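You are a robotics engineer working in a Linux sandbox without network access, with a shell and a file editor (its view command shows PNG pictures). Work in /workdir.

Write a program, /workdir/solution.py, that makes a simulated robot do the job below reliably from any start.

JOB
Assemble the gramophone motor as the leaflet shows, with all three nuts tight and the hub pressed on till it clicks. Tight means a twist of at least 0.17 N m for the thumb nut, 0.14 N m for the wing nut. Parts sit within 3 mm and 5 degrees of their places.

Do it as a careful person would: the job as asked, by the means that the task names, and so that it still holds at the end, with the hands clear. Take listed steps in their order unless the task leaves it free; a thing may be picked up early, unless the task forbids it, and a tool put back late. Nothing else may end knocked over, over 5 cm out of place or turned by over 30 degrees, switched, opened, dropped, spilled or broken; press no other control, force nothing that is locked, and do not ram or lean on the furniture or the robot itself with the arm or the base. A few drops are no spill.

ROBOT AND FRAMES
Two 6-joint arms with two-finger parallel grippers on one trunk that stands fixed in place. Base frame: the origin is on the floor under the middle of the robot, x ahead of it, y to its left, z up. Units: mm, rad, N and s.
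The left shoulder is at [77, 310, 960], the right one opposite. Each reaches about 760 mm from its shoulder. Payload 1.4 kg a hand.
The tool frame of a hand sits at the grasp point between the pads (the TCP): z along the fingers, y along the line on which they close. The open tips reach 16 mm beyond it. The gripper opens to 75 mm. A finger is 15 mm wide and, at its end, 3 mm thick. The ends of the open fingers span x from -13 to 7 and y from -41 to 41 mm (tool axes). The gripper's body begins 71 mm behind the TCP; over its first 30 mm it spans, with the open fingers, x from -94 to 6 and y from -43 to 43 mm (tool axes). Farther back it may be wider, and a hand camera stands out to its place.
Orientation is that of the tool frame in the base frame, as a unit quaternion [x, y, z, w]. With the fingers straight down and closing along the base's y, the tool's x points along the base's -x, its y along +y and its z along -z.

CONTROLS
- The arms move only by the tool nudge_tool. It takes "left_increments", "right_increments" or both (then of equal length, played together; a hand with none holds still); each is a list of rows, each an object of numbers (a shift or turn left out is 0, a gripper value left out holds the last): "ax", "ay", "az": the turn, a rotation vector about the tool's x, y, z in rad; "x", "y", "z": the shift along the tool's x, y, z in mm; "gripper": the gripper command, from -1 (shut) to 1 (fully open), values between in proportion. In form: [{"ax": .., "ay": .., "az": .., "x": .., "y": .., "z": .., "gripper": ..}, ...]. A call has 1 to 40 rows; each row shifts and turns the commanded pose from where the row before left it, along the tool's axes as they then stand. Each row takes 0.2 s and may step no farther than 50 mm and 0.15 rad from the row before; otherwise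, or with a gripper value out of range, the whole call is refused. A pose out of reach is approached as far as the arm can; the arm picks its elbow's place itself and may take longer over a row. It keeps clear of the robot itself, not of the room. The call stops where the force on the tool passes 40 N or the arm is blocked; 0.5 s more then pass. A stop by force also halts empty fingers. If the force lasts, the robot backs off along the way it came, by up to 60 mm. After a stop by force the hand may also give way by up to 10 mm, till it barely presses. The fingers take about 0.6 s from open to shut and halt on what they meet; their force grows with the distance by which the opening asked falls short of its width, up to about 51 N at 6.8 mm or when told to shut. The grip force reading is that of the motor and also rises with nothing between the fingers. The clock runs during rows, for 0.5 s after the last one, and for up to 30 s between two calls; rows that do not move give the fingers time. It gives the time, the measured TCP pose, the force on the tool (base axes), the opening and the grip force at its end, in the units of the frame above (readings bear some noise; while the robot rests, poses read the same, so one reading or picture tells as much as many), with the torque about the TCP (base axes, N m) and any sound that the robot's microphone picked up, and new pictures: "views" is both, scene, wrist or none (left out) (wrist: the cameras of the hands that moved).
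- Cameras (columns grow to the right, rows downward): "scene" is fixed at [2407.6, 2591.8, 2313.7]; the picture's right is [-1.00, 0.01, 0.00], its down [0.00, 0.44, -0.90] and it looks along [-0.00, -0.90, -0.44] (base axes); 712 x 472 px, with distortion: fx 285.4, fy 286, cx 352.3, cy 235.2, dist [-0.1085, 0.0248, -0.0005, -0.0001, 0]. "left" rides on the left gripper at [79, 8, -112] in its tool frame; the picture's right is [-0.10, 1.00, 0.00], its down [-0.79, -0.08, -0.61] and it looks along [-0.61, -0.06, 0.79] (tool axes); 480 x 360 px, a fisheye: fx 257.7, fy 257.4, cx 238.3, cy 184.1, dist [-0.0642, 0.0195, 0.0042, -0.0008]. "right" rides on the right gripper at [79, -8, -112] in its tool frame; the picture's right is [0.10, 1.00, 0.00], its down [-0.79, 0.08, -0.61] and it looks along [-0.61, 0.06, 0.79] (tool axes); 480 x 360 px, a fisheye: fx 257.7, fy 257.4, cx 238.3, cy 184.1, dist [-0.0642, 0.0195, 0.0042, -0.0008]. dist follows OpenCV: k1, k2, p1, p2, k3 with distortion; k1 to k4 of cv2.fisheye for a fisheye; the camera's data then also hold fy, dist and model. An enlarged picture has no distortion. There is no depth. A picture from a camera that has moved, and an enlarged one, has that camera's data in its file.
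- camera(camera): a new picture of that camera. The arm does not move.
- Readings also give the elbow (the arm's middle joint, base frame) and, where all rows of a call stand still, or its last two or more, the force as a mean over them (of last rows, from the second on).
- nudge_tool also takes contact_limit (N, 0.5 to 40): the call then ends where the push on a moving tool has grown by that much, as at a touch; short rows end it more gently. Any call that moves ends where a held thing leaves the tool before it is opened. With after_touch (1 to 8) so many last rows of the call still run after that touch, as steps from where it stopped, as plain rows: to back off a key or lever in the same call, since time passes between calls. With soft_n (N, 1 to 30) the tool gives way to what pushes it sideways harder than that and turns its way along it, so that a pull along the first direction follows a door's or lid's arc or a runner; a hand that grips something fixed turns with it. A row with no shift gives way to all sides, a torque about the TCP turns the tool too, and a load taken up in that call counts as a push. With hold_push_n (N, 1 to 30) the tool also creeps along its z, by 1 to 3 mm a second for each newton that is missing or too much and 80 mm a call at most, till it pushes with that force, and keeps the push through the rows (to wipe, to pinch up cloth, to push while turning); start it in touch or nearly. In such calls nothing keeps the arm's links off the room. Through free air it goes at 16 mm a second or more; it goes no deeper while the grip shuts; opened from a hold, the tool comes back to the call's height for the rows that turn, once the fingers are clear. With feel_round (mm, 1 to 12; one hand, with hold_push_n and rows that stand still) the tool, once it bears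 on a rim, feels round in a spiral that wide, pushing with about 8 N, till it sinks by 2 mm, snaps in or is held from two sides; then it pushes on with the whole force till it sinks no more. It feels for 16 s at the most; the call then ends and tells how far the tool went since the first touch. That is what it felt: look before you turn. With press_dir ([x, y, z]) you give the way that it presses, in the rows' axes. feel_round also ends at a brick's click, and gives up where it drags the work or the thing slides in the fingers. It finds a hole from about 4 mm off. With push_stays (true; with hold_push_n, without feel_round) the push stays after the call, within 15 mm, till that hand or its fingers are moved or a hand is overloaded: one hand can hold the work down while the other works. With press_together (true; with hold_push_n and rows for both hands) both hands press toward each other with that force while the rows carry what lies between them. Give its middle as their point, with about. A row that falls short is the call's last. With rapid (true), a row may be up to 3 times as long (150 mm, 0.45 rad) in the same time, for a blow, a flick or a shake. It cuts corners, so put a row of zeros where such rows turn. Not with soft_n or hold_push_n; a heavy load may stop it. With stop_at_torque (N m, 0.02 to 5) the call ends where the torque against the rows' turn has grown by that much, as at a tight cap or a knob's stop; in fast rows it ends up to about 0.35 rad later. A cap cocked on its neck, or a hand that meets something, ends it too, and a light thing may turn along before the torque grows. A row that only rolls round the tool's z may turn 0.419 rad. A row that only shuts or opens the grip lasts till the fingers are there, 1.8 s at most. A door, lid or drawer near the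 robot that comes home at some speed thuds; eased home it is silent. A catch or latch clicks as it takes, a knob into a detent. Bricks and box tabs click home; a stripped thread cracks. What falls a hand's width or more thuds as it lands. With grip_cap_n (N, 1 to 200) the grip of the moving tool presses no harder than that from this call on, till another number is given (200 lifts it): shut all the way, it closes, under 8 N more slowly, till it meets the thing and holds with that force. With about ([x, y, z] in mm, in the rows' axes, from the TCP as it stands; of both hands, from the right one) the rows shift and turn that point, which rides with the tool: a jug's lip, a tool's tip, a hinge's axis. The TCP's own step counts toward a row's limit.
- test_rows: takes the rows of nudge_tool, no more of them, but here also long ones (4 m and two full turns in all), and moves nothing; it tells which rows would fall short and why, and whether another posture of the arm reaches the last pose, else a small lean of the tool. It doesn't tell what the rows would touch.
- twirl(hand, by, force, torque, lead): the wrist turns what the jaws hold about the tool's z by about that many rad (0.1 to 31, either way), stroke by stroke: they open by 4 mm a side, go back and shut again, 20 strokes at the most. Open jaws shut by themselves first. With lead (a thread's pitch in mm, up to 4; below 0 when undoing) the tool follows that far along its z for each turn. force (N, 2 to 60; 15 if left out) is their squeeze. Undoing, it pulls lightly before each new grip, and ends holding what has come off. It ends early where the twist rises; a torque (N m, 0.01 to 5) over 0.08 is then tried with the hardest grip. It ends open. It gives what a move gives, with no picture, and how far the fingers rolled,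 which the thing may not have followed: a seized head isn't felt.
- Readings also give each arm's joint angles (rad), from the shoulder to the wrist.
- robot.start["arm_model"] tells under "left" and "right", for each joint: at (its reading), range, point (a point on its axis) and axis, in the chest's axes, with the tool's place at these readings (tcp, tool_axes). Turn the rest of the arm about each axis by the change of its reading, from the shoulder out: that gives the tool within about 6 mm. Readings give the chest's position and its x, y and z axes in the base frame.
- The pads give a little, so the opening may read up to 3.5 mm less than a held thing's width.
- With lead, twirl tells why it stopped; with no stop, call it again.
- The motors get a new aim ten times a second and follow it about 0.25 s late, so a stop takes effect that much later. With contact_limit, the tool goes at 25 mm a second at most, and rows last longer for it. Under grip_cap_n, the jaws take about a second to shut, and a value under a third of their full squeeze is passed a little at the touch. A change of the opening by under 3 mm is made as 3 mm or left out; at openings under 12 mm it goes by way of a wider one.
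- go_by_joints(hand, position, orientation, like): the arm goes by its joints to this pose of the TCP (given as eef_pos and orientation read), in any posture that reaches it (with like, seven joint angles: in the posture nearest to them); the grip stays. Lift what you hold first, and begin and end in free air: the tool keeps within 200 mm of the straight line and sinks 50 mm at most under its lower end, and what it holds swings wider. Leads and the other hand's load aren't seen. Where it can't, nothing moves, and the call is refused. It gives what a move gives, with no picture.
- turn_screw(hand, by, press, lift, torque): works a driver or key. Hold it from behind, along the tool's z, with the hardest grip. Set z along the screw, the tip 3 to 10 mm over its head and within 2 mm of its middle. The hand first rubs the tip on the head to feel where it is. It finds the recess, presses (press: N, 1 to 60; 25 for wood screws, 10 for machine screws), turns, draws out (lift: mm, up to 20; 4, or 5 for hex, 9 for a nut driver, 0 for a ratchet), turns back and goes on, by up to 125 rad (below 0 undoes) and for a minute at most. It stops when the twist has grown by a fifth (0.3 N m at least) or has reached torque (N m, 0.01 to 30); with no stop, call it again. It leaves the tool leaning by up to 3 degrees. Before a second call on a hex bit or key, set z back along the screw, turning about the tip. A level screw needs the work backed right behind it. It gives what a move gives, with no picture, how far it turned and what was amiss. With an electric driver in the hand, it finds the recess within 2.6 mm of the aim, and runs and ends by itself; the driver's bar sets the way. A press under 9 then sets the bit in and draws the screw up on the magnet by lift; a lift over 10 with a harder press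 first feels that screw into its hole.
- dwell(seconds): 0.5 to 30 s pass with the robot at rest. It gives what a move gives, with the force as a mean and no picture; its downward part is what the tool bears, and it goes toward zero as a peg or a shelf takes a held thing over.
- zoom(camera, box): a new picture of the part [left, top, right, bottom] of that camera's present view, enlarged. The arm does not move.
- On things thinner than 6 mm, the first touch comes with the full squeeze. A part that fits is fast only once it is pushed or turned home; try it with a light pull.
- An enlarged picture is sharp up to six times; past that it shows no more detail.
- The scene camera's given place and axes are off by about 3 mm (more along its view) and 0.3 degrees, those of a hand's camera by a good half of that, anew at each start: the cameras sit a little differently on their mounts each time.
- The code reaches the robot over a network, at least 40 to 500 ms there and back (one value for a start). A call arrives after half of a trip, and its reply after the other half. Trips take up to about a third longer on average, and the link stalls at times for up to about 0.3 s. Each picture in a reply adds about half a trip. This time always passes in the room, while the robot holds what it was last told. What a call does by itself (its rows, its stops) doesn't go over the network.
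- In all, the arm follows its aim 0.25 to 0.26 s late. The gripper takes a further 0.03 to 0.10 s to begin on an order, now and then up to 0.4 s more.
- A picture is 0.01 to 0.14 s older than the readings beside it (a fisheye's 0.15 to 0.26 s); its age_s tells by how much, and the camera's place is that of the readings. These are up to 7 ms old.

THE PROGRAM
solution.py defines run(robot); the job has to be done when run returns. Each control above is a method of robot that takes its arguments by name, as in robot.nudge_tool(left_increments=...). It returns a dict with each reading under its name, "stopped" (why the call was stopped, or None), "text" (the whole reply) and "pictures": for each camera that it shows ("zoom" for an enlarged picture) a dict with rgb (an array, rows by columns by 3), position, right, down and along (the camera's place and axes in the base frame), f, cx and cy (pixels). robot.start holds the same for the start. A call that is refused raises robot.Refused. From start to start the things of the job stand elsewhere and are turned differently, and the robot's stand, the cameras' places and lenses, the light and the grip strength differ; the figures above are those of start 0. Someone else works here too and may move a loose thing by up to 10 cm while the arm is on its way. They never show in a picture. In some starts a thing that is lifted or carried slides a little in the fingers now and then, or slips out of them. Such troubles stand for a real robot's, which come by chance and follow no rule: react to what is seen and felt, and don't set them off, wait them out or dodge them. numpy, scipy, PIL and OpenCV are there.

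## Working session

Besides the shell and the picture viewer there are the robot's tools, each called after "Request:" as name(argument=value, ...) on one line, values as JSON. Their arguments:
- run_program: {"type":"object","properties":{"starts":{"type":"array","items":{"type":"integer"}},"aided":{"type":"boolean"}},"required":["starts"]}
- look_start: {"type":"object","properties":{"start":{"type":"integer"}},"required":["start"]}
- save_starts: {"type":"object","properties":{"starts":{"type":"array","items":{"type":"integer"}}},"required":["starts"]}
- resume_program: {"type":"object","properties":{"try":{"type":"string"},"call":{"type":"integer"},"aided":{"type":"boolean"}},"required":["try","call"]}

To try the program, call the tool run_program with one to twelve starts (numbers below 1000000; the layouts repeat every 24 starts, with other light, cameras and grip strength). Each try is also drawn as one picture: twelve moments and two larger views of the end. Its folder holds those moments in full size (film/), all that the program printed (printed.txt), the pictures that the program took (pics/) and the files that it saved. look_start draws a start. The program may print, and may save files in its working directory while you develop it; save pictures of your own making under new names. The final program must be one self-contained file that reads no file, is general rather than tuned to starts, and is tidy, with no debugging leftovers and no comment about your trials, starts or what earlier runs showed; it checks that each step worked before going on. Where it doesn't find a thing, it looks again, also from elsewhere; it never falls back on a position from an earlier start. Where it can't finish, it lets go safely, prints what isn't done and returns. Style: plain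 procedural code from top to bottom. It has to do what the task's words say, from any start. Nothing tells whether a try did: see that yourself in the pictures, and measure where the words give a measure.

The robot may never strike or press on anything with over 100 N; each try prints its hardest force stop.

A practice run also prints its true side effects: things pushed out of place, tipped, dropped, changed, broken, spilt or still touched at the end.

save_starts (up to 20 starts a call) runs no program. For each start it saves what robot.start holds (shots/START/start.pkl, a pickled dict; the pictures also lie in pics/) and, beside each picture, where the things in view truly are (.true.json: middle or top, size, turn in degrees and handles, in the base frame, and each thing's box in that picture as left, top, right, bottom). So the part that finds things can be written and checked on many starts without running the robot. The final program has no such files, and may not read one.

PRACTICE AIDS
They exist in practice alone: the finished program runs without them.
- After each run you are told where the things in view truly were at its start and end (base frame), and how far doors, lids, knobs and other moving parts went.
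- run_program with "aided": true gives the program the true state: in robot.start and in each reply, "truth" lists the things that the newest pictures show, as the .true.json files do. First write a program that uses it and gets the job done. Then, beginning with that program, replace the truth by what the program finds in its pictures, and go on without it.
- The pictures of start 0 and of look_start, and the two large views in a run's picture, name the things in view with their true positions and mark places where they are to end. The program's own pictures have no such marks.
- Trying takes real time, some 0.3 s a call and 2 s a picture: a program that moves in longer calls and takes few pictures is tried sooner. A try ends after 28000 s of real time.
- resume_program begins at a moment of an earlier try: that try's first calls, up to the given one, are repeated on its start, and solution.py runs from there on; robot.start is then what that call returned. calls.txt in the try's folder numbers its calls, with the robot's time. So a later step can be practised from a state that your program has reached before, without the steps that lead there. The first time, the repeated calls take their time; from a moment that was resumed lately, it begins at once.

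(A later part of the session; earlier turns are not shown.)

```bash
cd /workdir && cat src/60_grips.py src/70_handling.py
```

```text
# ---------------------------------------------------------------- the parts, and how they can be held

ANY_TURN = np.arange(24) * np.pi / 12
LEAN_STEP, LEAN_STEPS = 5 * DEG, 72
ON_FOOT, ON_TOP, ON_FLANK = (0, 0, -1), (0, 0, 1), (1, 0, 0)


def part(m, weight, seat, rise, grips, rests=(ON_FOOT,), turns=ANY_TURN, thread=0.0, tight=0.0):
    """seat is where it belongs and rise how far above that it meets its post. A grip is (centre,
    facing, width, how far the tips reach past the centre). rests are the sides that it may be set
    down on, and turns are those that leave it the same. A nut slides down till thread mm over its
    seat, and is tightened to tight N m."""
    longest = np.ptp(corners_of(m), axis=0)[2 if len(turns) > 1 else 1:].max()
    return SimpleNamespace(solid=m, pose=None, fixed=False, weight=weight, seat=seat, rise=rise,
                           grips=grips, rests=rests, turns=turns, thread=thread, tight=tight, longest=longest)


def is_round(thing):
    return len(thing.turns) > 2


def round_grip(level, width, bite):
    return [((0, 0, level), 0, width, bite)]


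def flat_grip(centre, facing, width, bite):
    return [(centre, facing, width, bite), (centre, facing + np.pi, width, bite)]


def make_parts():
    """The parts in the leaflet's order."""
    pillar, nut, rolling = round_grip(46, 16, 14), round_grip(9, 23.4, 6), (ON_FOOT, ON_FLANK)
    return {
        'barrel': part(make_barrel(), 3.6, shift(0, ARBOR, WASHER_TOP), 87, round_grip(24, 58, 8)),
        'spindle': part(make_spindle(), 0.5, shift(0, BUSH, PLATE_TOP), 20, round_grip(74, 6.9, 14), rests=()),
        'second wheel': part(make_second_wheel(), 1.4, shift(0, WHEEL_POST, WASHER_TOP), 67, round_grip(50, 17.7, 6)),
        'governor': part(make_governor(), 0.75, shift(0, GOVERNOR_POST, WASHER_TOP), 67, round_grip(54, 32, 9), rests=()),
        'brake': part(make_brake(), 0.5, shift(BRAKE_X, np.mean(BRAKE_PINS), PLATE_TOP), 9,
                      flat_grip((0.5, 0, 46), 0, 13.6, 12), turns=[0]),
        'left pillar': part(make_pillar(), 0.75, shift(0, STUD, PLATE_TOP), 87, pillar),
        'right pillar': part(make_pillar(), 0.75, shift(0, -STUD, PLATE_TOP), 87, pillar),
        'bridge': part(make_bridge(), 2.0, shift(0, 0, BRIDGE_LEVEL), 28,
                       flat_grip((0, 0, 4), np.pi / 2, 40, 7), turns=[0]),
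        'left thumb nut': part(make_thumb_nut(), 0.3, shift(0, STUD, BRIDGE_TOP), 17, nut, rolling, thread=6, tight=0.3),
        'right thumb nut': part(make_thumb_nut(), 0.3, shift(0, -STUD, BRIDGE_TOP), 17, nut, rolling, thread=6, tight=0.3),
        'pawl': part(make_pawl(), 0.1, shift(*PAWL_PIN, BRIDGE_TOP) @ spin(167 * DEG), 11,
                     flat_grip((1, 0, 6), 0, 10.9, 4) + flat_grip((7.5, 0, 5), np.pi / 2, 26, 4),
                     (ON_FOOT, (0.15, -1, 0), (0.13, 1, 0)), turns=[0]),
        'ratchet': part(make_ratchet(), 0.4, shift(0, ARBOR, BRIDGE_TOP), 19, round_grip(5, 37.5, 4), rolling),
        'wing nut': part(make_wing_nut(), 0.2, shift(0, ARBOR, BRIDGE_TOP + 8), 11,
                         flat_grip((0, 0, 14), 0, 41.8, 7), rolling, turns=[0, np.pi], thread=6, tight=0.25),
        'hub': part(make_hub(), 0.8, shift(0, BUSH, 94), 12, round_grip(17, 48, 7), rolling),
    }


def make_stands():
    """What else stands on the bench: in which region, which hand looks for it from where, and what is on it."""
    def stand(m, region, hand, lookout, load):
        return SimpleNamespace(solid=m, pose=None, fixed=False, region=region, hand=hand, lookout=lookout, load=load)

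    pegs = {'spindle': (40, -75), 'second wheel': (40, 75), 'governor': (40, -5), 'brake': (-35, -65),
            'left pillar': (-40, 60), 'right pillar': (-40, 0)}
    return {'bridge rest': stand(make_bridge_rest(), (0, 270, BOARD_TOP), 'left', (10, 270, 290), {'bridge': shift(0, 0, 10)}),
            'leaflet': stand(make_leaflet(), (220, 0, TABLE_TOP), 'left', (400, 60, 450), {}),
            'peg board': stand(make_peg_board(), (50, -270, BOARD_TOP), 'right', (65, -260, 290),
                               {name: shift(x, y, 8) for name, (x, y) in pegs.items()})}


def grip_pose(grip, lean, bite):
    """The tool's pose in the part's frame; lean counts in steps."""
    return pose(downward(grip[1], lean * LEAN_STEP), grip[0]) @ shift(0, 0, bite - TIP)


def touches(m, points, margin):
    x, y, radius, z0, z1 = m.rods.T
    inside = ((np.hypot(points[:, :1] - x, points[:, 1:2] - y) < radius + margin)
              & (points[:, 2:] > z0 - margin) & (points[:, 2:] < z1 + margin)).any()
    return inside or any(((points @ planes[:, :3].T + planes[:, 3]) < margin).all(1).any() for planes in m.hulls)


@lru_cache(maxsize=None)
def own_grips(name):
    """The (grip, lean) in which the hand keeps clear of the part itself, with the tool's pose."""
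    thing = job.things[name]
    every = [(number, lean, grip_pose(grip, lean, grip[3])) for number, grip in enumerate(thing.grips)
             for lean in range(LEAN_STEPS)]
    return [(number, lean, G) for number, lean, G in every
            if not touches(thing.solid, apply(G, hand_points(thing.grips[number][2] + 3)), 0.5)]


def reliefs(name):
    """The relief of all but one part: with a narrow margin, and with a comfortable one."""
    return [relief(standing_things([name]), margin) for margin in (2, 7)]


def headroom(T, points, heights):
    """How high the hand is over the things; only its tips may come close."""
    return clearance(heights, apply(T, points) - np.outer(np.clip((TIP - 4 - points[:, 2]) / 4, 0, 4), UP))


def strain(hand, T, rise, weight):
    """How awkward it is for the arm to carry a weight up and down from a pose; infinite if it cannot."""
    low = joints_for(hand, T)
    if room_in_joints(low) < 0.03:
        return np.inf
    high = joints_for(hand, shift(0, 0, rise) @ T)
    room = min(room_in_joints(low), room_in_joints(high), JOINT_HIGH[3] - high[3] - 0.02 * weight)
    if room < 0.03:
        return np.inf
    return 0.08 / room + 0.15 * low[5] ** 2 + 0.5 * (low[4] - np.pi / 2) ** 2


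def ways_to_hold(name, poses, rise, slack, maps):
    """For each (hand, grip, lean), the easiest way to hold the part at one of the poses, with the
    fingers slack mm wider than it."""
    thing, ways = job.things[name], {}
    for number, lean, G in own_grips(name):
        grip = thing.grips[number]
        points = hand_points(grip[2] + slack)
        for T in poses:
            tip_slope, slant, steepness = -T[2] @ G[:, :3]
            if steepness < np.cos(62 * DEG) or abs(slant) > 0.6:
                continue
            lift = max(0, 0.5 - headroom(T @ G, points, maps[0]))
            if lift > grip[3] * steepness + 6 * abs(tip_slope) - 2.5:
                continue
            tool = shift(0, 0, lift) @ T @ G
            crowded = np.clip(-headroom(tool, points, maps[1]) / 4, 0, 1)
            for hand in HANDS:
                cost = strain(hand, tool, rise, thing.weight) + 4 * (1 - steepness) + 0.15 * lift + crowded + number // 2
                key = hand, number, lean
                if cost < (ways[key].cost if key in ways else np.inf) and not near_trunk(hand, apply(tool, points)):
                    ways[key] = SimpleNamespace(cost=cost, pose=T, up=tool[2, :3], lift=lift, rest=None)
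    return ways


def best_move(name, picks, puts):
    """The cheapest grip that suits both ends, or None."""
    shared = [key for key in picks if key in puts]
    if not shared:
        return None
    hand, number, lean = key = min(shared, key=lambda key: picks[key].cost + puts[key].cost)
    pick, put, grip = picks[key], puts[key], job.things[name].grips[number]
    away = pick.lift * pick.up + max(0, put.lift - pick.lift * pick.up @ put.up) * put.up
    return SimpleNamespace(hand=hand, cost=pick.cost + put.cost, start=pick.pose, goal=put.pose, rest=put.rest,
                           grip=grip_pose(grip, lean, grip[3]) @ pose(p=away), centre=grip[0],
                           width=grip[2], bite=grip[3])


def same_poses(T, turns):
    return [T @ spin(turn) for turn in turns]


def seat_poses(thing):
    return same_poses(thing.seat, ANY_TURN if len(thing.turns) > 1 else [0])


def lowered(m, T, level):
    """The pose, moved up or down till the solid stands on that level."""
    return shift(0, 0, level - apply(T, corners_of(m))[:, 2].min()) @ T


def free_spots(radius, heights):
    """Roomy places on the board: one before each arm and one between them."""
    room = cv2.distanceTransform((abs(heights - BOARD_TOP) < 1).astype(np.uint8), cv2.DIST_L2, 5) * CELL - radius
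    places = np.indices(CELLS).transpose(1, 2, 0) * CELL + CORNER
    spots = []
    for y in (0, 260, -260):
        worth = np.minimum(room, 45) - 0.25 * np.linalg.norm(places - apply(job.bases['left'], (370, y, 750))[:2], axis=2)
        spots.append(places[np.unravel_index(np.where(room > 6, worth, -np.inf).argmax(), CELLS)])
    return spots


def staging_poses(name, heights):
    """Poses in which the part could be set down on the way, to be gripped anew."""
    thing = job.things[name]
    sides = [unit(side) for side in thing.rests]
    present = -thing.pose[2, :3]
    if min([angle_between(side, present) for side in sides] + [np.pi]) > 60 * DEG:
        sides.append(present)
    poses = []
    for x, y in free_spots(size_of(thing.solid) / 3, heights):
        for side in sides:
            T = pose(turn_onto(side, -UP))
            T = lowered(thing.solid, pose(p=-middle_of(thing.solid, T)) @ T, BOARD_TOP)
            headings = [0] if is_round(thing) and abs(side[2]) > 0.99 else ANY_TURN[::2]
            poses += [shift(x, y, 0) @ spin(angle) @ T for angle in headings]
    return poses


def with_set_downs(name, puts, stops):
    """Adds to the ways of putting the part those that set it down at a stop from which it can go on.
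    It may be set down a little aslant, as it then tips onto the side that is meant."""
    thing, more = job.things[name], dict(puts)
    for ways in stops:
        onward = best_move(name, ways, puts)
        for (hand, number, lean), way in ways.items() if onward else ():
            grip = thing.grips[number]
            for slant in range(-3, 4):
                key, cost = (hand, number, (lean + slant) % LEAN_STEPS), way.cost + onward.cost + 2 + 0.7 * abs(slant)
                if key not in more or cost < more[key].cost:
                    T = way.pose @ grip_pose(grip, lean, TIP) @ inv(grip_pose(grip, lean + slant, TIP))
                    more[key] = SimpleNamespace(cost=cost, pose=T, up=way.up, lift=way.lift, rest=way.pose)
    return more


def plan_move(name):
    """The next move that brings the part nearer to its seat: straight there, or to a stop on the way."""
    thing, maps = job.things[name], reliefs(name)
    picks = ways_to_hold(name, same_poses(thing.pose, thing.turns), 45, 12, maps)
    puts = ways_to_hold(name, seat_poses(thing), thing.rise + 14, 8, maps)
    move = best_move(name, picks, puts)
    if move is None or move.cost > 5:
        stops = [ways_to_hold(name, same_poses(T, thing.turns), 45, 12, maps) for T in staging_poses(name, maps[0])]
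        for _ in range(4):
            puts = with_set_downs(name, puts, stops)
        move = best_move(name, picks, puts)
    return move

# ---------------------------------------------------------------- looking at parts

def blockers_of(name):
    return standing_things([name])


def refit(hand, name, reach, turn=0.0):
    """Looks at a part that lies within reach mm, and so many rad about its axis, of where it was seen.
    Tells whether it is there."""
    thing, blockers = job.things[name], blockers_of(name)
    view = look(hand, middle_of(thing.solid, thing.pose), size_of(thing.solid) + 2 * reach + 15)
    guesses = same_poses(thing.pose, np.linspace(-turn, turn, 2 * int(turn / 0.06) + 1))
    guess = sweep(view, thing.solid, guesses, reach, 0.5, blockers)[0]
    spread = (2 + reach / 2, 2 + reach / 2, 1.5, 0.01, 0.01, 0.05 + turn)
    result = fit([view], thing.solid, guess, spread, blockers=blockers, prior=thing.pose)
    if result.score > 0.33:
        thing.pose = nearest_like(thing, result.pose, thing.pose)
    return result.score > 0.33


def refit_held(loose=False):
    """Measures how the part sits in the fingers. Tells whether it was seen there. A picture tells
    little about its distance, so it is taken to have stayed in place unless it plainly has not."""
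    held, pads = job.held, np.array([0, 0, 10.0])
    thing = job.things[held.name]
    m, options = thing.solid, dict(pivot=pads, prior=held.pose, axes=held.pose[:3, :3])
    view = in_tool_frame(look(held.hand, middle_of(m, tool_pose(held.hand) @ held.pose), size_of(m) + 25))
    free = fit([view], m, held.pose, (3, 0.7, 3, 0.01, 0.1, 0.1), search=2.5, **options)
    if free.score < 0.35:
        tipped = [turned(held.pose, rot([0, angle, 0]), pads) for angle in np.arange(-0.6, 0.61, 0.06)]
        other = best_fit([view], m, sweep(view, m, tipped, 10, 0.6)[:3], (6, 1, 6, 0.02, 0.3, 0.2), **options)
        free = other if other.score > free.score + 0.08 else free
    firm = fit([view], m, free.pose, (0.2, 0.2, 0.2, 0.002, 0.003, 0.1), search=1, **options)
    result = firm if firm.score > free.score - 0.06 else free
    if result.score > 0.25:
        held.pose = nearest_like(thing, result.pose, held.pose)
    return result.score > 0.25


def bed_offset(hand, point, before=None, doubt=1.0):
    """Where the bed truly lies in the frame that the readings give, as seen around a point.
    before is what a picture from nearly the same place has shown, doubt how many mm that may be off."""
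    view, bed = look(hand, point * [0.8, 0.7, 0.6], 220), assembly()
    hiding = standing_things([name for name, thing in job.things.items() if thing.fixed] + ['board'])
    if job.held is not None:
        hiding.append((swollen(job.things[job.held.name].solid, 1.5), view.tool @ job.held.pose))
    if before is not None:
        result = fit([view], bed, before, doubt * np.array([1, 1, 0.7, 0.003, 0.003, 0.006]), pivot=point, blockers=hiding)
        return result.pose if result.score > 0.3 else before
    options = dict(pivot=point, blockers=hiding, search=2.5, prior=np.eye(4))
    guesses = [np.eye(4), sweep(view, bed, [twist(np.r_[0, 0, 0, 0, 0, yaw], point) for yaw in (-0.015, 0, 0.015)], 14, 0.8, hiding)[0]]
    spread = (4, 4, 3, 0.01, 0.01, 0.012)
    result = thorough_fit([view], bed, best_fit([view], bed, guesses, spread, **options).pose, spread, [(0, 4, 0), (4, 0, 0)], **options)
    return result.pose if result.score > 0.3 else np.eye(4)


def over_post(thing, T):
    return np.linalg.norm((T - thing.seat)[:2, 3]) < 8 and T[2, 2] > 0.95


def upright_on_seat(thing):
    """The part's seat, turned as the part is if that may be any way."""
    return thing.seat if len(thing.turns) == 1 else pose(p=thing.seat[:3, 3]) @ spin(heading(thing.pose))


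def still_there(hand, name):
    """Looks at a part from above. Tells whether it lies about as was thought; if not, finds how it lies."""
    thing, before = job.things[name], job.things[name].pose
    middle = middle_of(thing.solid, before)
    raised = stand_of(name) or over_post(thing, before)
    if not (refit(hand, name, 16) if raised else identify(hand, [name], middle, 0.18)):
        find_again(name, middle)
        return False
    thing.pose = nearest_like(thing, thing.pose, before)
    return alike(thing, thing.pose, before, 18, 8 * DEG)


def height_on_post(hand, name):
    """Measures how a part sits on its post. Gives how far it is over its seat, or None if it is not there."""
    thing = job.things[name]
    seat = thing.pose = upright_on_seat(thing)
    place, blockers = bed_offset(hand, seat[:3, 3] + thing.rise * UP) @ seat, blockers_of(name)
    view = look(hand, middle_of(thing.solid, place), size_of(thing.solid) + 30)
    spread = (0.5, 0.5, 1, 0.005, 0.005, 0.003 + 0.1 * (size_of(thing.solid) < 60))
    results = [fit([view], thing.solid, shift(0, 0, lift) @ place, spread, blockers=blockers, search=1.2)
               for lift in np.arange(0, min(thing.rise, 24), 2.0)]
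    best = max(results, key=lambda result: result.score - 0.03 * (result is not results[0]))
    thing.pose = seat @ inv(place) @ best.pose
    return thing.pose[2, 3] - seat[2, 3] if best.score > 0.25 else None


# ---------------------------------------------------------------- taking and putting

def close_on(name, move):
    """Brings the open fingers round the part and shuts them. Tells whether they hold it."""
    thing, hand = job.things[name], move.hand
    for _ in range(4):
        steer(hand, thing.pose @ move.grip, gain=0.8)
        if (abs(miss_of(hand, thing.pose @ move.grip)[:3]) < (1.5, 1.5, max(1, move.bite / 5))).all():
            break
    set_gap(hand, 0)
    if not -5 < gap_of(hand) - move.width < 3:
        open_and_rise(hand, move.width + 14)
        return False
    within = inv(tool_pose(hand)) @ thing.pose
    closing = (thing.pose[:3, :3].T @ (thing.pose @ move.grip)[:3, 1])
    within = turned(within, turn_onto(within[:3, :3] @ closing, (0, 1, 0)), apply(within, move.centre))
    job.held = SimpleNamespace(hand=hand, name=name, width=move.width,
                               pose=shift(0, -apply(within, move.centre)[1], 0) @ within)
    thing.pose = None
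    return True


def take(name, move):
    """Grips the part and lifts it. Tells whether that worked."""
    thing, hand = job.things[name], move.hand
    thing.pose = move.start
    travel(hand, shift(0, 0, 45) @ thing.pose @ move.grip, gap=move.width + 20)
    if not still_there(hand, name):
        return False
    glide(hand, [shift(0, 0, rise) @ thing.pose @ move.grip for rise in (30, 5)], stride=14, gap=move.width + 14)
    if not refit(hand, name, 4):
        open_and_rise(hand, move.width + 14)
        return False
    if not close_on(name, move):
        return False
    if stand_of(name):
        del job.things[stand_of(name)].load[name]
    glide(hand, [tool_pose(hand), shift(0, 0, 45) @ tool_pose(hand)], stride=9)
    return True


def height_over(hand, goal):
    return -miss_of(hand, goal)[2]


def touch_down(goal, rise, depth):
    """Lowers the held part squarely till it is depth mm on its post or bears on the tip. Tells if it went on."""
    hand = job.held.hand
    for _ in range(5):
        steer(hand, level_with(hand, goal), drop=np.clip(height_over(hand, goal) - rise - 2.5, 0.3, 6))
        if np.linalg.norm(miss_of(hand, goal)[:2]) < 0.7 and height_over(hand, goal) < rise + 5:
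            break
    steer(hand, level_with(hand, goal), drop=max(height_over(hand, goal) - rise + depth, 3), push=1.5, stride=3)
    if rise - depth < height_over(hand, goal) < rise - 1.2:
        steer(hand, tool_pose(hand), push=1.5, stride=3)
    return height_over(hand, goal) < rise - depth


def thread_on(seat, bed):
    """Brings the held part onto its post. Gives the tool's pose for the seat, or None if it did not go on.
    Where a small part bears on the tip, both are equally far from the camera, so a picture shows the miss."""
    held, hand, thing = job.held, job.held.hand, job.things[job.held.name]
    tip, small = seat[:3, 3] + thing.rise * UP, size_of(thing.solid) < 150
    doubt, depth = 1.0 if small else 0.3, np.clip((thing.rise - thing.thread) / 3, 3, 7)
    steer(hand, shift(0, 0, thing.rise + 9) @ bed @ seat @ inv(held.pose), gain=0.8)
    bed = bed_offset(hand, tip, bed, doubt)
    place, gain = bed @ seat, 1.0
    ray = unit(tip - apply(tool_pose(hand), mount_of(hand)[:3, 3]))
    ahead = unit(ray * [1, 1, 0])
    for along, across in ((0, 0), (0, 0), (1.3, 0), (-1.3, 0), (0, 0), (0, 1.3), (0, -1.3), (2.6, 0), (-2.6, 0)):
        offset = along * ahead + across * np.cross(UP, ahead)
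        goal = pose(p=offset) @ place @ inv(held.pose)
        if touch_down(goal, thing.rise, depth):
            return goal
        refit_held()
        T = tool_pose(hand) @ held.pose
        miss = untwist(shift(0, 0, thing.rise) @ bed_offset(hand, tip, bed, doubt) @ seat @ inv(T), T[:3, 3])
        miss[:3] += offset - small * np.clip(miss[2] / ray[2], -5, 5) * ray
        height = small * np.clip(T[2, 3] - place[2, 3] - thing.rise + 0.5, -2, 3)
        place = twist(np.r_[gain * np.clip(miss[:2], -4, 4), height, 0, 0, gain * miss[5]], place[:3, 3]) @ place
        glide(hand, [tool_pose(hand), shift(0, 0, 12 + 5 * (not small)) @ tool_pose(hand)], stride=5)
        gain = 0.6
    return None


def wiggle(hand, point, turn):
    """Rocks the hand a little about a point, and turns it to and fro about the upright there."""
    A, pivot = job.aims[hand], apply(job.read_poses[hand] @ inv(tool_pose(hand)), point)
    phases = np.arange(1, 9) * np.pi / 4
    send(hand, [twist(np.r_[0, 0, 0, 0.012 * out[:2], turn * out[1]], pivot) @ A for out in spokes(phases)] + [A])


def lower(goal):
    """Lowers the held part along its post till it bears. Tells how far it is then above the goal."""
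    hand = job.held.hand
    if height_over(hand, goal) > 1.5:
        glide(hand, [level_with(hand, goal), goal], stride=6, push=1.5)
    for push in (3, 5, 7):
        if height_over(hand, goal) < 2:
            break
        send(hand, steps_between(job.aims[hand], aim_for(hand, goal, push), 4))
        if height_over(hand, goal) > 2:
            wiggle(hand, apply(tool_pose(hand), job.held.pose[:3, 3]), 0.1 if is_round(job.things[job.held.name]) else 0.01)
    return height_over(hand, goal)


def put(name, seat):
    """Threads the held part onto its post and lowers it till it bears. Tells whether it went on."""
    thing, held, hand = job.things[name], job.held, job.held.hand
    aside = -55 if name == 'bridge' else 0
    travel(hand, shift(aside, 0, thing.rise + 14) @ seat @ inv(held.pose))
    refit_held()
    bed = bed_offset(hand, seat[:3, 3] + thing.rise * UP)
    if aside:
        glide(hand, [shift(0, 0, thing.rise + 14) @ bed @ seat @ inv(held.pose)], stride=12)
    goal = thread_on(seat, bed)
    if goal is not None:
        lower(shift(0, 0, thing.thread) @ goal)
    return goal is not None


def set_down(T):
    """Lowers the held part to the board, about as the pose T says."""
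    held, hand = job.held, job.held.hand
    travel(hand, shift(0, 0, 35) @ T @ inv(held.pose))
    refit_held()
    goal = T @ inv(held.pose)
    goal = shift(0, 0, BOARD_TOP - apply(goal, carried_points(hand))[:, 2].min()) @ goal
    steer(hand, shift(0, 0, 5) @ goal, gain=1, stride=8)
    steer(hand, level_with(hand, goal), drop=4 + height_over(hand, goal), stride=3)


def open_and_rise(hand, gap):
    glide(hand, [tool_pose(hand)], stride=15)
    set_gap(hand, gap)
    glide(hand, [shift(0, 0, 45) @ tool_pose(hand)], stride=10)


def let_go(T):
    """Opens the fingers just enough, and lifts the hand off the part, which is left at T."""
    held, job.held = job.held, None
    job.things[held.name].pose = T
    open_and_rise(held.hand, held.width + 9)
```

```bash
cd /workdir && cat src/75_fastening.py src/80_job.py src/devhook.py src/full.py src/first.py; cat tmp/plan2.py; cat tmp/lay.py; cat tmp/f
```

```text
# ---------------------------------------------------------------- nuts and hub

TIPS_OVER_SEAT = {'left thumb nut': 5.5, 'right thumb nut': 5.5, 'wing nut': 9.0}


def plan_turning(name):
    """The hand that swings round a nut most freely, the tool's pose in the middle of the swing, and
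    how far that reaches to either side."""
    tips, plans = job.things[name].seat[:3, 3] + TIPS_OVER_SEAT[name] * UP, []
    for hand in HANDS:
        for lean in np.array([12, 15, 20, 25]) * DEG:
            middle = pose(downward(bearing(hand, tips), lean), tips) @ shift(-2, 0, -TIP)
            for reach in np.array([104, 97, 90]) * DEG:
                poses = [turned(middle, rot(angle * UP), tips) for angle in np.linspace(-reach, reach, 9)]
                room = min(room_in_joints(joints_for(hand, T)) for T in poses)
                plans.append(SimpleNamespace(worth=min(room, 0.1) + (reach - lean) / 10, hand=hand,
                                             middle=middle, axis=tips, reach=reach, angle=0.0))
    return max(plans, key=lambda plan: plan.worth)


def swing(plan, end, step, gap, **options):
    """Sets the fingers, then turns the hand about the nut's axis to an angle. Tells whether it stopped early."""
    angles = np.linspace(plan.angle, end, int(abs(end - plan.angle) / step) + 2)[1:]
    aims = [aim_for(plan.hand, plan.bed @ turned(plan.middle, rot(angle * UP), plan.axis)) for angle in angles]
    stopped = send(plan.hand, [job.aims[plan.hand]] + aims, gap, rapid=step > 0.15, **options)
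    plan.angle = wrap(heading(tool_pose(plan.hand)) - heading(plan.bed @ plan.middle))
    return bool(stopped)


def facing_wings(plan, name):
    """Measures how far the wing nut has come. Gives the highest angle of the swing at which the
    fingers face the tips of its wings."""
    thing, highest = job.things[name], plan.reach + 6 * DEG
    before = thing.pose
    if refit(plan.hand, name, 2, turn=0.4):
        thing.pose = pose(p=np.r_[before[:2, 3], thing.pose[2, 3]]) @ spin(heading(thing.pose))
    return min(plan.reach, highest - (highest - heading(thing.pose) + heading(plan.bed @ plan.middle)) % np.pi)


def screw_down(name):
    """Runs a nut down its thread stroke by stroke, and tightens it where it meets its seat.
    Gives the hand that did it."""
    thing, plan = job.things[name], plan_turning(name)
    hand, width = plan.hand, thing.grips[0][2]
    wide, light = (width + 9, width - 3.2) if is_round(thing) else (width + 14, width - 2.2)
    travel(hand, shift(0, 0, 35) @ plan.middle, gap=wide)
    plan.bed = bed_offset(hand, plan.axis)
    thing.pose = plan.bed @ thing.pose
    glide(hand, [shift(0, 0, 20) @ plan.bed @ plan.middle, plan.bed @ plan.middle], stride=8)
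    plan.bed = pose(p=0.7 * np.clip(miss_of(hand, plan.bed @ plan.middle)[:3], -2, 2) * UP) @ plan.bed
    met_seat = tight = False
    for _ in range(36):
        start = (0.6 if met_seat else plan.reach) if is_round(thing) else facing_wings(plan, name)
        swing(plan, start, 0.38, wide)
        start = plan.angle
        if met_seat:
            tight, met_seat = swing(plan, max(start - 1.2, -plan.reach), 0.06, 0, stop_at_torque=thing.tight), False
        else:
            met_seat = swing(plan, -plan.reach, 0.38, light, stop_at_torque=0.1)
        thing.pose = thing.pose @ spin(plan.angle - start)
        if tight:
            break
    open_and_rise(hand, wide)
    if not tight:
        raise Stuck(f'the {name} does not come tight')
    return hand


def press_home():
    """Presses the held part down, harder and harder, till it is heard to click. Tells whether it was."""
    hand = job.held.hand
    T = tool_pose(hand)
    for push in (8, 13, 18, 23, 27, 31, 35):
        stopped = send(hand, steps_between(job.aims[hand], aim_for(hand, T, push), 8))
        if any(sound in str(job.reading.get('heard')) for sound in ('snap', 'click')):
            return True
        if stopped:
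            break
    return False


# ---------------------------------------------------------------- the job

def begin(robot):
    job.robot, job.held = robot, None
    note_reading(robot.start)
    job.aims = dict(job.read_poses)
    job.mounts = {hand: inv(job.aims[hand]) @ camera_pose(robot.start['pictures'][hand]) for hand in HANDS}
    job.lenses = {hand: dict(robot.start['pictures'][hand], rgb=None, mount=job.mounts[hand]) for hand in HANDS}
    job.parked = {hand: False for hand in HANDS}
    job.first_guess, job.errors, job.sights = shift(-450, 0, -750), np.zeros(54), []
    update_estimate(0)
    parts, stands = make_parts(), make_stands()
    job.parts, job.stands, job.things = list(parts), list(stands), {**parts, **stands}
    for name, m in (('bed', make_bed()), ('board', make_board()), ('unexplored', make_unexplored())):
        job.things[name] = SimpleNamespace(solid=m, pose=np.eye(4), fixed=name == 'bed')


def make_move(name, move):
    """Takes a part to a stop on the way, or onto its post. Tells whether it was left on the post."""
    if not take(name, move):
        return False
    if move.rest is not None:
        set_down(move.goal)
        let_go(move.rest)
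        return False
    if not any(put(name, move.goal) for _ in range(3)):
        raise Stuck(f'the {name} does not go onto its post')
    clicked = name != 'hub' or press_home()
    let_go(move.goal)
    if not clicked:
        raise Stuck('the hub does not click')
    return True


def after_slip(name, move):
    """Frees the hand that has lost a part. Tells whether that was over its post; if not, finds it."""
    thing, held, job.held = job.things[name], job.held, None
    T = tool_pose(held.hand) @ held.pose
    open_and_rise(held.hand, held.width + 9)
    if over_post(thing, T):
        thing.pose = move.goal
    else:
        find_again(name, middle_of(thing.solid, T))
    return over_post(thing, T)


def is_seated(hand, name):
    """Looks at a part that was left on its post, and screws it down if it is a nut."""
    thing = job.things[name]
    height = height_on_post(hand, name)
    if thing.thread and height is not None and height < thing.thread + 3:
        height = height_on_post(screw_down(name), name)
        if height is None or height > 2.5:
            raise Stuck(f'the {name} is tight, but not seen on its seat')
    if height is None:
        find_again(name, thing.seat[:3, 3])
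        return False
    return height < 2.5 and (len(thing.turns) > 1 or abs(wrap(heading(thing.pose) - heading(thing.seat))) < 3.5 * DEG)


def fit_part(name):
    """Brings a part to its seat, move by move."""
    thing = job.things[name]
    for _ in range(14):
        move = plan_move(name)
        if move is None:
            raise Stuck(f'the {name} lies where no grip reaches it')
        try:
            on_post = make_move(name, move)
        except Slipped:
            on_post = after_slip(name, move)
        if on_post and is_seated(move.hand, name):
            thing.pose, thing.fixed = upright_on_seat(thing), True
            return
    raise Stuck(f'the {name} could not be brought to its place')


def lay_aside():
    """Lays the held part on a free spot of the board."""
    held, thing = job.held, job.things[job.held.name]
    x, y = free_spots(size_of(thing.solid) / 2, reliefs(held.name)[0])[1 if held.hand == 'left' else 2]
    T = pose(downward(bearing(held.hand, np.array([x, y, 0])), 0.2) @ held.pose[:3, :3], (x, y, 0))
    T = lowered(thing.solid, T, BOARD_TOP)
    set_down(T)
    let_go(T)


def run(robot):
    begin(robot)
    troubles = Stuck, Slipped, robot.Refused
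    try:
        survey()
        for name in job.parts:
            fit_part(name)
        print('The motor is assembled.')
    except troubles as trouble:
        print('Stopped:', trouble)
        print('Not done:', ', '.join(name for name in job.parts if not job.things[name].fixed))
    for last_step in [lay_aside] * (job.held is not None) + [lambda: park('left'), lambda: park('right')]:
        try:
            last_step()
        except troubles as trouble:
            job.held = None
            print('While clearing the hands:', trouble)
# ======== DEV HOOK ========
import pickle, time, os, sys, traceback
np.set_printoptions(precision=2, suppress=True, linewidth=200)
DEV = SimpleNamespace(calls=0, moves=[], n=0, t0=time.time(), last=None, pics=[], truth={}, origin=None, view=None, sim=0.0, result=None)
def note_truth(rep):
    tr = rep.get('truth')
    if not tr: return
    tr = tr['things'] if isinstance(tr, dict) else tr
    for t in tr:
        if t['name'] == 'motor bed': DEV.origin = np.array([t['centre'][0], t['centre'][1], 752.0])
    DEV.truth_now = tr
TRUE_NAMES = {'barrel': 'spring barrel', 'spindle': 'turntable spindle', 'brake': 'speed brake', 'left pillar': 'pillar', 'right pillar': 'pillar', 'bridge': 'motor bridge',
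              'left thumb nut': 'thumb nut', 'right thumb nut': 'thumb nut', 'ratchet': 'ratchet wheel', 'hub': 'turntable hub'}
def true_text(name, T):
    if DEV.origin is None or T is None: return ''
    c = middle_of(job.things[name].solid, T)
    ts = [t for t in DEV.truth_now if t['name'] == TRUE_NAMES.get(name, name)]
    if not ts: return 'TRUE unseen'
    t = min(ts, key=lambda t: np.linalg.norm(t['centre'] - DEV.origin - c))
    return f"TRUE {t['centre'] - DEV.origin} d {(t['centre'] - DEV.origin - c).round(0)} yaw {t['yaw']} tilt {t['tilt']}"
def pose_text(name, T=None):
    T = job.things[name].pose if T is None else T
    if T is None: return 'None'
    return f"{middle_of(job.things[name].solid, T).round(1)} head {heading(T)/DEG:.0f} tilt {angle_between(T[:3,2],UP)/DEG:.0f} " + true_text(name, T)
class Spy:
    def __init__(s, r): s.r = r; s.start = r.start; s.Refused = r.Refused; DEV.truth_now = []; note_truth(r.start)
    def __getattr__(s, name):
        def f(**k):
            DEV.calls += 1; t = time.time(); rep = getattr(s.r, name)(**k); DEV.last = rep; DEV.sim += time.time() - t; note_truth(rep)
            if name not in ('zoom', 'camera', 'test_rows'):
                DEV.moves.append(dict(call=DEV.calls, name=name, args=k, rep={a: b for a, b in rep.items() if a not in ('pictures', 'truth')}))
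                if rep.get('stopped'): say('STOPPED', rep['stopped'])
                if rep.get('heard'): say('HEARD', rep['heard'])
            return rep
        return f
def say(*a):
    print(f"[{DEV.calls} t={job.reading['clock']:.0f} r={time.time()-DEV.t0:.0f}/{DEV.sim:.0f}]", *a, flush=True)
def overlay(view, items, text='', k=2, blockers=(), marks=()):
    k = 1 if view.rgb.shape[1] > 1000 else k
    im = cv2.resize((255 * (view.rgb[:, :, ::-1] / 255.) ** 0.75).astype(np.uint8), None, fx=k, fy=k, interpolation=cv2.INTER_CUBIC)
    for i, (m, T) in enumerate(items):
        e = outline(view, m, T, [o for j, o in enumerate(items) if j != i] + list(blockers), spacing=4)
        if not len(e): continue
        for p, w in zip(in_picture(view, e, T)[0], matches(view, e, T, 1.3)[2]):
            cv2.circle(im, tuple(np.round(((p + 0.5) * k - 0.5) * 8).astype(int)), 9, (0, 255, 0) if w > 0.3 else (255, 0, 255), -1, cv2.LINE_AA, 3)
    for i, p in enumerate(marks): cv2.circle(im, tuple(np.round(project(view, p) * k).astype(int)), 14, (0, 255, 255), 1, cv2.LINE_AA)
    im = np.ascontiguousarray(im[::-1, ::-1]); DEV.n += 1
    cv2.putText(im, f'{DEV.n} c{DEV.calls} {text}', (5, 32), 0, 1.1, (0, 0, 255), 2)
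    cv2.imwrite(f'ov_{DEV.n:03d}.jpg', im, [cv2.IMWRITE_JPEG_QUALITY, 80]); DEV.pics[-1]['ov'] = DEV.n; return DEV.n
def mm_deg(x): return np.asarray(x) * [1, 1, 1, 1 / DEG, 1 / DEG, 1 / DEG]
_note_sight = note_sight
def note_sight(view, f, rounds=1):
    n = overlay(view, [(assembly(), f.pose)], 'bed')
    _note_sight(view, f, rounds)
    h, q, cam, piv, w = job.sights[-1]
    say(f'ov{n} sight {h} score {f.score:.2f} off', mm_deg(untwist(f.pose, f.pivot)).round(1), 'resid', mm_deg(untwist(true_camera(h, q, estimate(h)) @ inv(cam), piv)).round(1))
_hand_view = hand_view
def hand_view(hand, picture, rgb, f, centre):
    v = DEV.view = _hand_view(hand, picture, rgb, f, centre)
    DEV.pics.append(dict(call=DEV.calls, hand=hand, wide=rgb.shape[1] > 1000, f=f, centre=centre, camera=v.camera, tool=v.tool, joints=v.joints, gap=gap_of(hand),
                         poses={n: (t.pose, t.fixed) for n, t in job.things.items()}, held=job.held and dict(vars(job.held)), truth=DEV.truth_now))
    return v
def checkpoint(tag):
    job.dev_calls, job.dev_origin = DEV.calls, DEV.origin
    pickle.dump({k: v for k, v in vars(job).items() if k not in ('robot', 'reading')}, open(f'state_{DEV.calls:04d}_{tag.replace(" ", "_")}.pkl', 'wb'))
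    say('checkpoint', tag); dump()
def restore(robot, blob):
    import base64, zlib
    vars(job).update(pickle.loads(zlib.decompress(base64.b64decode(blob)))); job.robot = robot; DEV.calls = job.dev_calls; DEV.origin = job.dev_origin
    job.reading = robot.start
    fresh = {**make_parts(), **make_stands()}
    for n, t in fresh.items():
        t.pose, t.fixed = job.things[n].pose, job.things[n].fixed
        if hasattr(t, 'load'): t.load = job.things[n].load
    job.things.update(fresh); job.things['bed'].solid = make_bed()
def dump():
    pickle.dump(dict(moves=DEV.moves, pics=DEV.pics), open('log.pkl', 'wb'))
def slack(h): return (aim_for(h, tool_pose(h)) - job.aims[h])[2, 3]
def F(h): return np.array(job.reading[h+'_ft_force'])
def wrapfn(name, after):
    g = globals()
    if name not in g: return
    f = g[name]
    def w(*a, **k):
        r = f(*a, **k); after(r, *a, **k); return r
    g[name] = w
def _after_steer(r, h, goal, drop=0.0, **k):
    say(f'    steer drop {drop:.1f} miss', mm_deg(miss_of(h, goal)).round(1), f'z {tool_pose(h)[2,3]:.1f} slack {slack(h):.1f} Fz {F(h)[2]}')
wrapfn('steer', _after_steer)
_fit = fit
def fit(views, m, T, *a, **k):
    r = _fit(views, m, T, *a, **k); DEV.fit = (views[0], m, k.get('prior') if k.get('prior') is not None else T, r, k.get('blockers', ())); return r
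_tfit = thorough_fit
def thorough_fit(views, m, T, *a, **k):
    r = _tfit(views, m, T, *a, **k); DEV.fit = (views[0], m, k.get('prior') if k.get('prior') is not None else T, r, k.get('blockers', ())); return r
def score_at(v, m, T, bl=()):
    e = outline_in_phase(v, m, T, bl)
    return (matches(v, e, T, 1.3)[2] @ e[:, CREASE]) / (e[:, CREASE].sum() + 10) if len(e) else 0
def lag_weight(h):
    q = reading_joints(h); th = job.things[job.held.name]; p = middle_of(th.solid, job.held.pose)
    z = np.array([apply(forward(h, q + dq), p)[2] for dq in np.vstack([np.zeros(6), 1e-5 * np.eye(6)])]); g = (z[1:] - z[0]) / 1e-5 / STIFFNESS
    lag = backward(h, job.aims[h]) - q; w = 1 / np.array([3, 8, 8, 8, 4, 4]) ** 2
    return (g * w) @ lag / ((g * w) @ g)
def _after_travel(r, h, goal, *a, **k):
    say('  travel', h, 'miss', mm_deg(miss_of(h, goal)).round(1), 'gap', gap_of(h), f'weight {lag_weight(h):.1f}' if job.held else '')
wrapfn('travel', _after_travel)
def _after_take(r, name, mv):
    say('  took', name, r, 'gap', gap_of(mv.hand), 'grip force', job.reading[mv.hand + '_gripper_force'])
wrapfn('take', _after_take)
def _show(tag):
    def after(res, *a, **k):
        v, m, T, r, bl = DEV.fit; names = [x for x in a if isinstance(x, str)]
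        n = overlay(v, [(m, r.pose)], tag + ' ' + ' '.join(names), blockers=bl)
        say(f'  ov{n}', tag, *names, f'score {r.score:.2f}/{r.total:.0f} moved', mm_deg(untwist(r.pose @ inv(T), r.pivot)).round(1), pose_text(names[1]) if tag == 'refit' else '')
    return after
for _n in ('refit', 'bed_offset'): wrapfn(_n, _show(_n))
_refit_held = refit_held
def refit_held(*a, **k):
    before = job.held.pose; res = _refit_held(*a, **k); m = job.things[job.held.name].solid; v = in_tool_frame(DEV.view)
    n = overlay(v, [(m, job.held.pose)], 'held ' + job.held.name)
    say(f'  ov{n} held', job.held.name, res, f'score {score_at(v, m, job.held.pose):.2f} moved', mm_deg(untwist(job.held.pose @ inv(before), np.array([0, 0, 10.]))).round(1), 'gap', gap_of(job.held.hand), pose_text(job.held.name, DEV.view.tool @ job.held.pose))
    return res
_recognise = recognise
def recognise(*a, **k):
    DEV.result = _recognise(*a, **k); return DEV.result
def _after_identify(res, hand, names, spot, *a, **k):
    r = DEV.result
    n = overlay(DEV.view, [(job.things[r.name].solid, r.pose)] if r else [], f'id {r and r.name} {r and round(r.merit, 2)}')
    say(f'  ov{n} identify', hand, spot, '->', res, f'({r.name} merit {r.merit:.2f} score {r.score:.2f} {pose_text(r.name, r.pose)})' if r else '')
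wrapfn('identify', _after_identify)
def _after_spots(res, view):
    n = overlay(view, [(t.solid, t.pose) for k, t in job.things.items() if t.pose is not None and k not in ('board', 'unexplored')], 'spots', marks=res[:12])
    say(f'ov{n} spots', [tuple(map(int, p[:2])) for p in res[:12]])
wrapfn('odd_spots', _after_spots)
def _after_stand(res, name):
    v, m, T, r, bl = DEV.fit
    say(f'ov{overlay(v, [(m, r.pose)], name)} stand', name, f'score {r.score:.2f}', job.things[name].pose[:3, 3], pose_text(name))
wrapfn('find_stand', _after_stand)
def _after_height(res, hand, name):
    th = job.things[name]; place = DEV.bed @ th.pose; bl = blockers_of(name)
    say(f'  ov{overlay(DEV.view, [(th.solid, place)], "height " + name, blockers=bl)} HEIGHT', name, res and round(res, 1), f'score {score_at(DEV.view, th.solid, place, bl):.2f}', pose_text(name))
wrapfn('height_on_post', _after_height)
wrapfn('bed_offset', lambda r, *a, **k: setattr(DEV, 'bed', r))
def _after_plan(mv, name):
    if mv is None: return say('PLAN', name, 'NONE', pose_text(name))
    lean = lambda T: round(np.degrees(np.arctan2(-(T @ mv.grip)[2, 0], -(T @ mv.grip)[2, 2])))
    say('PLAN', name, mv.hand, f'cost {mv.cost:.1f} leans', lean(mv.start), lean(mv.goal), 'from', middle_of(job.things[name].solid, mv.start), 'to', 'SEAT' if mv.rest is None else pose_text(name, mv.rest).split('TRUE')[0])
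wrapfn('plan_move', _after_plan)
wrapfn('plan_turning', lambda p, name: say('TURN', name, p.hand, f'reach {p.reach/DEG:.0f}'))
def _after_swing(res, plan, end, step, gap, **k):
    h = plan.hand; goal = plan.bed @ turned(plan.middle, rot(plan.angle * UP), plan.axis)
    say(f'    swing to {end/DEG:.0f} at {plan.angle/DEG:.0f} gap {gap:.1f}/{gap_of(h)} grip {job.reading[h+"_gripper_force"]} stop {res} miss', mm_deg(miss_of(h, goal)).round(1), 'Tz', job.reading[h + '_wrist_torque'][2], 'Fz', F(h)[2])
wrapfn('swing', _after_swing)
wrapfn('wiggle', lambda r, h, *a: say(f'    wiggled z {tool_pose(h)[2,3]:.1f} slack {slack(h):.1f}'))
wrapfn('lower', lambda r, *a: say(f'  lowered, height {r:.1f}'))
wrapfn('touch_down', lambda r, *a: say('  touch_down', r, 'goal', a[0][:3,3]))
wrapfn('press_home', lambda r: say('  pressed', r, F(job.held.hand)))
wrapfn('after_slip', lambda r, name, mv: say('AFTER SLIP', name, r))
wrapfn('survey', lambda r: checkpoint('survey'))
wrapfn('calibrate', lambda r, h: checkpoint('cal_' + h))
wrapfn('fit_part', lambda r, name: checkpoint(name))
_run, _begin, _survey, _fit_part = run, begin, survey, fit_part
def run(robot):
    try:
        _run(Spy(robot))
    except Exception:
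        traceback.print_exc(file=sys.stdout)
    finally:
        dump()
def begin(robot):
    restore(robot, STATE) if 'STATE' in globals() else _begin(robot)
def survey():
    if 'unexplored' in job.things: _survey()
def fit_part(name):
    if job.things[name].fixed: return
    _fit_part(name)
    if name == globals().get('LAST'): raise Stuck('dev stop')

LAST='barrel'
exec(open('/workdir/tmp/dev.py').read())
S=pickle.load(open('/workdir/runs/009_start1/state_0038_cal.pkl','rb'))
PEGS={'left pillar':(-40,60),'right pillar':(-40,0),'second wheel':(40,75),'governor':(40,-5),'spindle':(40,-75),'brake':(-35,-65)}
NAMES={'spring barrel':'barrel','pawl':'pawl','ratchet wheel':'ratchet','wing nut':'wing nut','turntable hub':'hub','motor bridge':'bridge'}
def setup(s):
    vars(job).update(pickle.loads(pickle.dumps(S)))
    T=json.load(open(f'/workdir/shots/{s}/pics/000_left.true.json'))['things']
    Y0=[t for t in T if t['name']=='motor bridge'][0]['centre'][1]-268; O=np.array([465,Y0,752])
    job.first_guess=shift(0,-35-Y0,0)@job.first_guess; job.sights=[]; job.bases={h:arm_base(h,estimate(h)) for h in HANDS}
    job.things={'bed':SimpleNamespace(solid=make_bed(),pose=np.eye(4),fixed=True),'board':SimpleNamespace(solid=make_board(),pose=np.eye(4),fixed=False)}
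    job.things.update(make_parts()); job.things.update(make_stands())
    job.things['leaflet'].pose=shift(205,0,-12)
    for n,P in (('peg board',shift(65,-260,0)),('bridge rest',shift(10,268,0))):
        job.things[n].pose=P
        for k,U in job.things[n].load.items(): job.things[k].pose=P@U
    nuts=sorted([t for t in T if t['name']=='thumb nut'],key=lambda t:-t['centre'][1])
    for t in T:
        n=NAMES.get(t['name']) or (['left thumb nut','right thumb nut'][nuts.index(t)] if t in nuts else None)
        if not n: continue
        th=job.things[n]; tilt=t['tilt']*DEG; c=np.array(t['centre'])-O
        if n=='wing nut': R=spin((t['yaw']+90)*DEG)@pose(rot([0,tilt,0]))
        elif n=='pawl': R=spin((t['yaw']-90)*DEG)@pose(rot([tilt,0,0]))
        elif n=='bridge': R=np.eye(4)
        else: R=pose(rot([0,tilt*np.sign(c[0]),0]))
        R=pose(p=c-middle_of(th.solid,R))@R
        if n!='bridge': R=shift(0,0,-clearance(relief([(make_board(),np.eye(4))],0),apply(R,np.vstack([corners_of(th.solid),th.solid.edges[::3,POINT]*[.9,.9,1]])))if tilt else 0)@R
        th.pose=R
    return Y0
if __name__=='__main__':
  for s in map(int,sys.argv[1:]):
    Y0=setup(s); out=[]; t=time.time()
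    for n in make_parts():
        th=job.things[n]; txt=n.replace('left ','L').replace('right ','R')[:6]
        for k in range(5):
            mv=plan_move(n)
            if mv is None: txt+=' NONE'; break
            lean=lambda T: round(np.degrees(np.arctan2(-(T@mv.grip)[2,0],-(T@mv.grip)[2,2])))
            txt+=f' {mv.hand[0]}{mv.cost:.1f}({lean(mv.start)},{lean(mv.goal)})' if (mv.cost>2.5 or k) else ''
            if mv.rest is None: break
            th.pose=mv.rest
        if ' ' in txt[6:] or '(' in txt or 'NONE' in txt: out.append(txt)
        th.pose=th.seat; th.fixed=True
        if th.thread:
            p=plan_turning(n); out.append(f'turn {p.hand[0]}{p.reach/DEG:.0f}/{angle_between(p.middle[:3,2],-UP)/DEG:.0f}/{(p.worth-(p.reach-angle_between(p.middle[:3,2],-UP))/10)/DEG:.1f}')
    print(s,Y0,f'{time.time()-t:.0f}s',' | '.join(out),flush=True)
import json,glob
for s in range(40):
    t=json.load(open(f'shots/{s}/pics/000_left.true.json'))['things']
    out=[]
    for th in t:
        if th['name'] in('second wheel','governor','pillar','bridge rest','turntable spindle','speed brake'): continue
        out.append(f"{th['name'][:5]}{th['name'][-2:]}{[int(x) for x in th['centre']]}y{int(th['yaw'])}t{th['tilt']}".replace(' ',''))
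    if s<26: print(s,' '.join(out))
#!/bin/bash
# f run a b
awk -F'[][ ]' -v a=$2 -v b=$3 '$2>=a && $2<=b' /workdir/runs/$1/printed.txt | sed 's/ r=[0-9/]*//; s/; the commanded pose is now the measured one//; s/  */ /g; s/\[ /[/g' | cut -c1-${4:-220}
```

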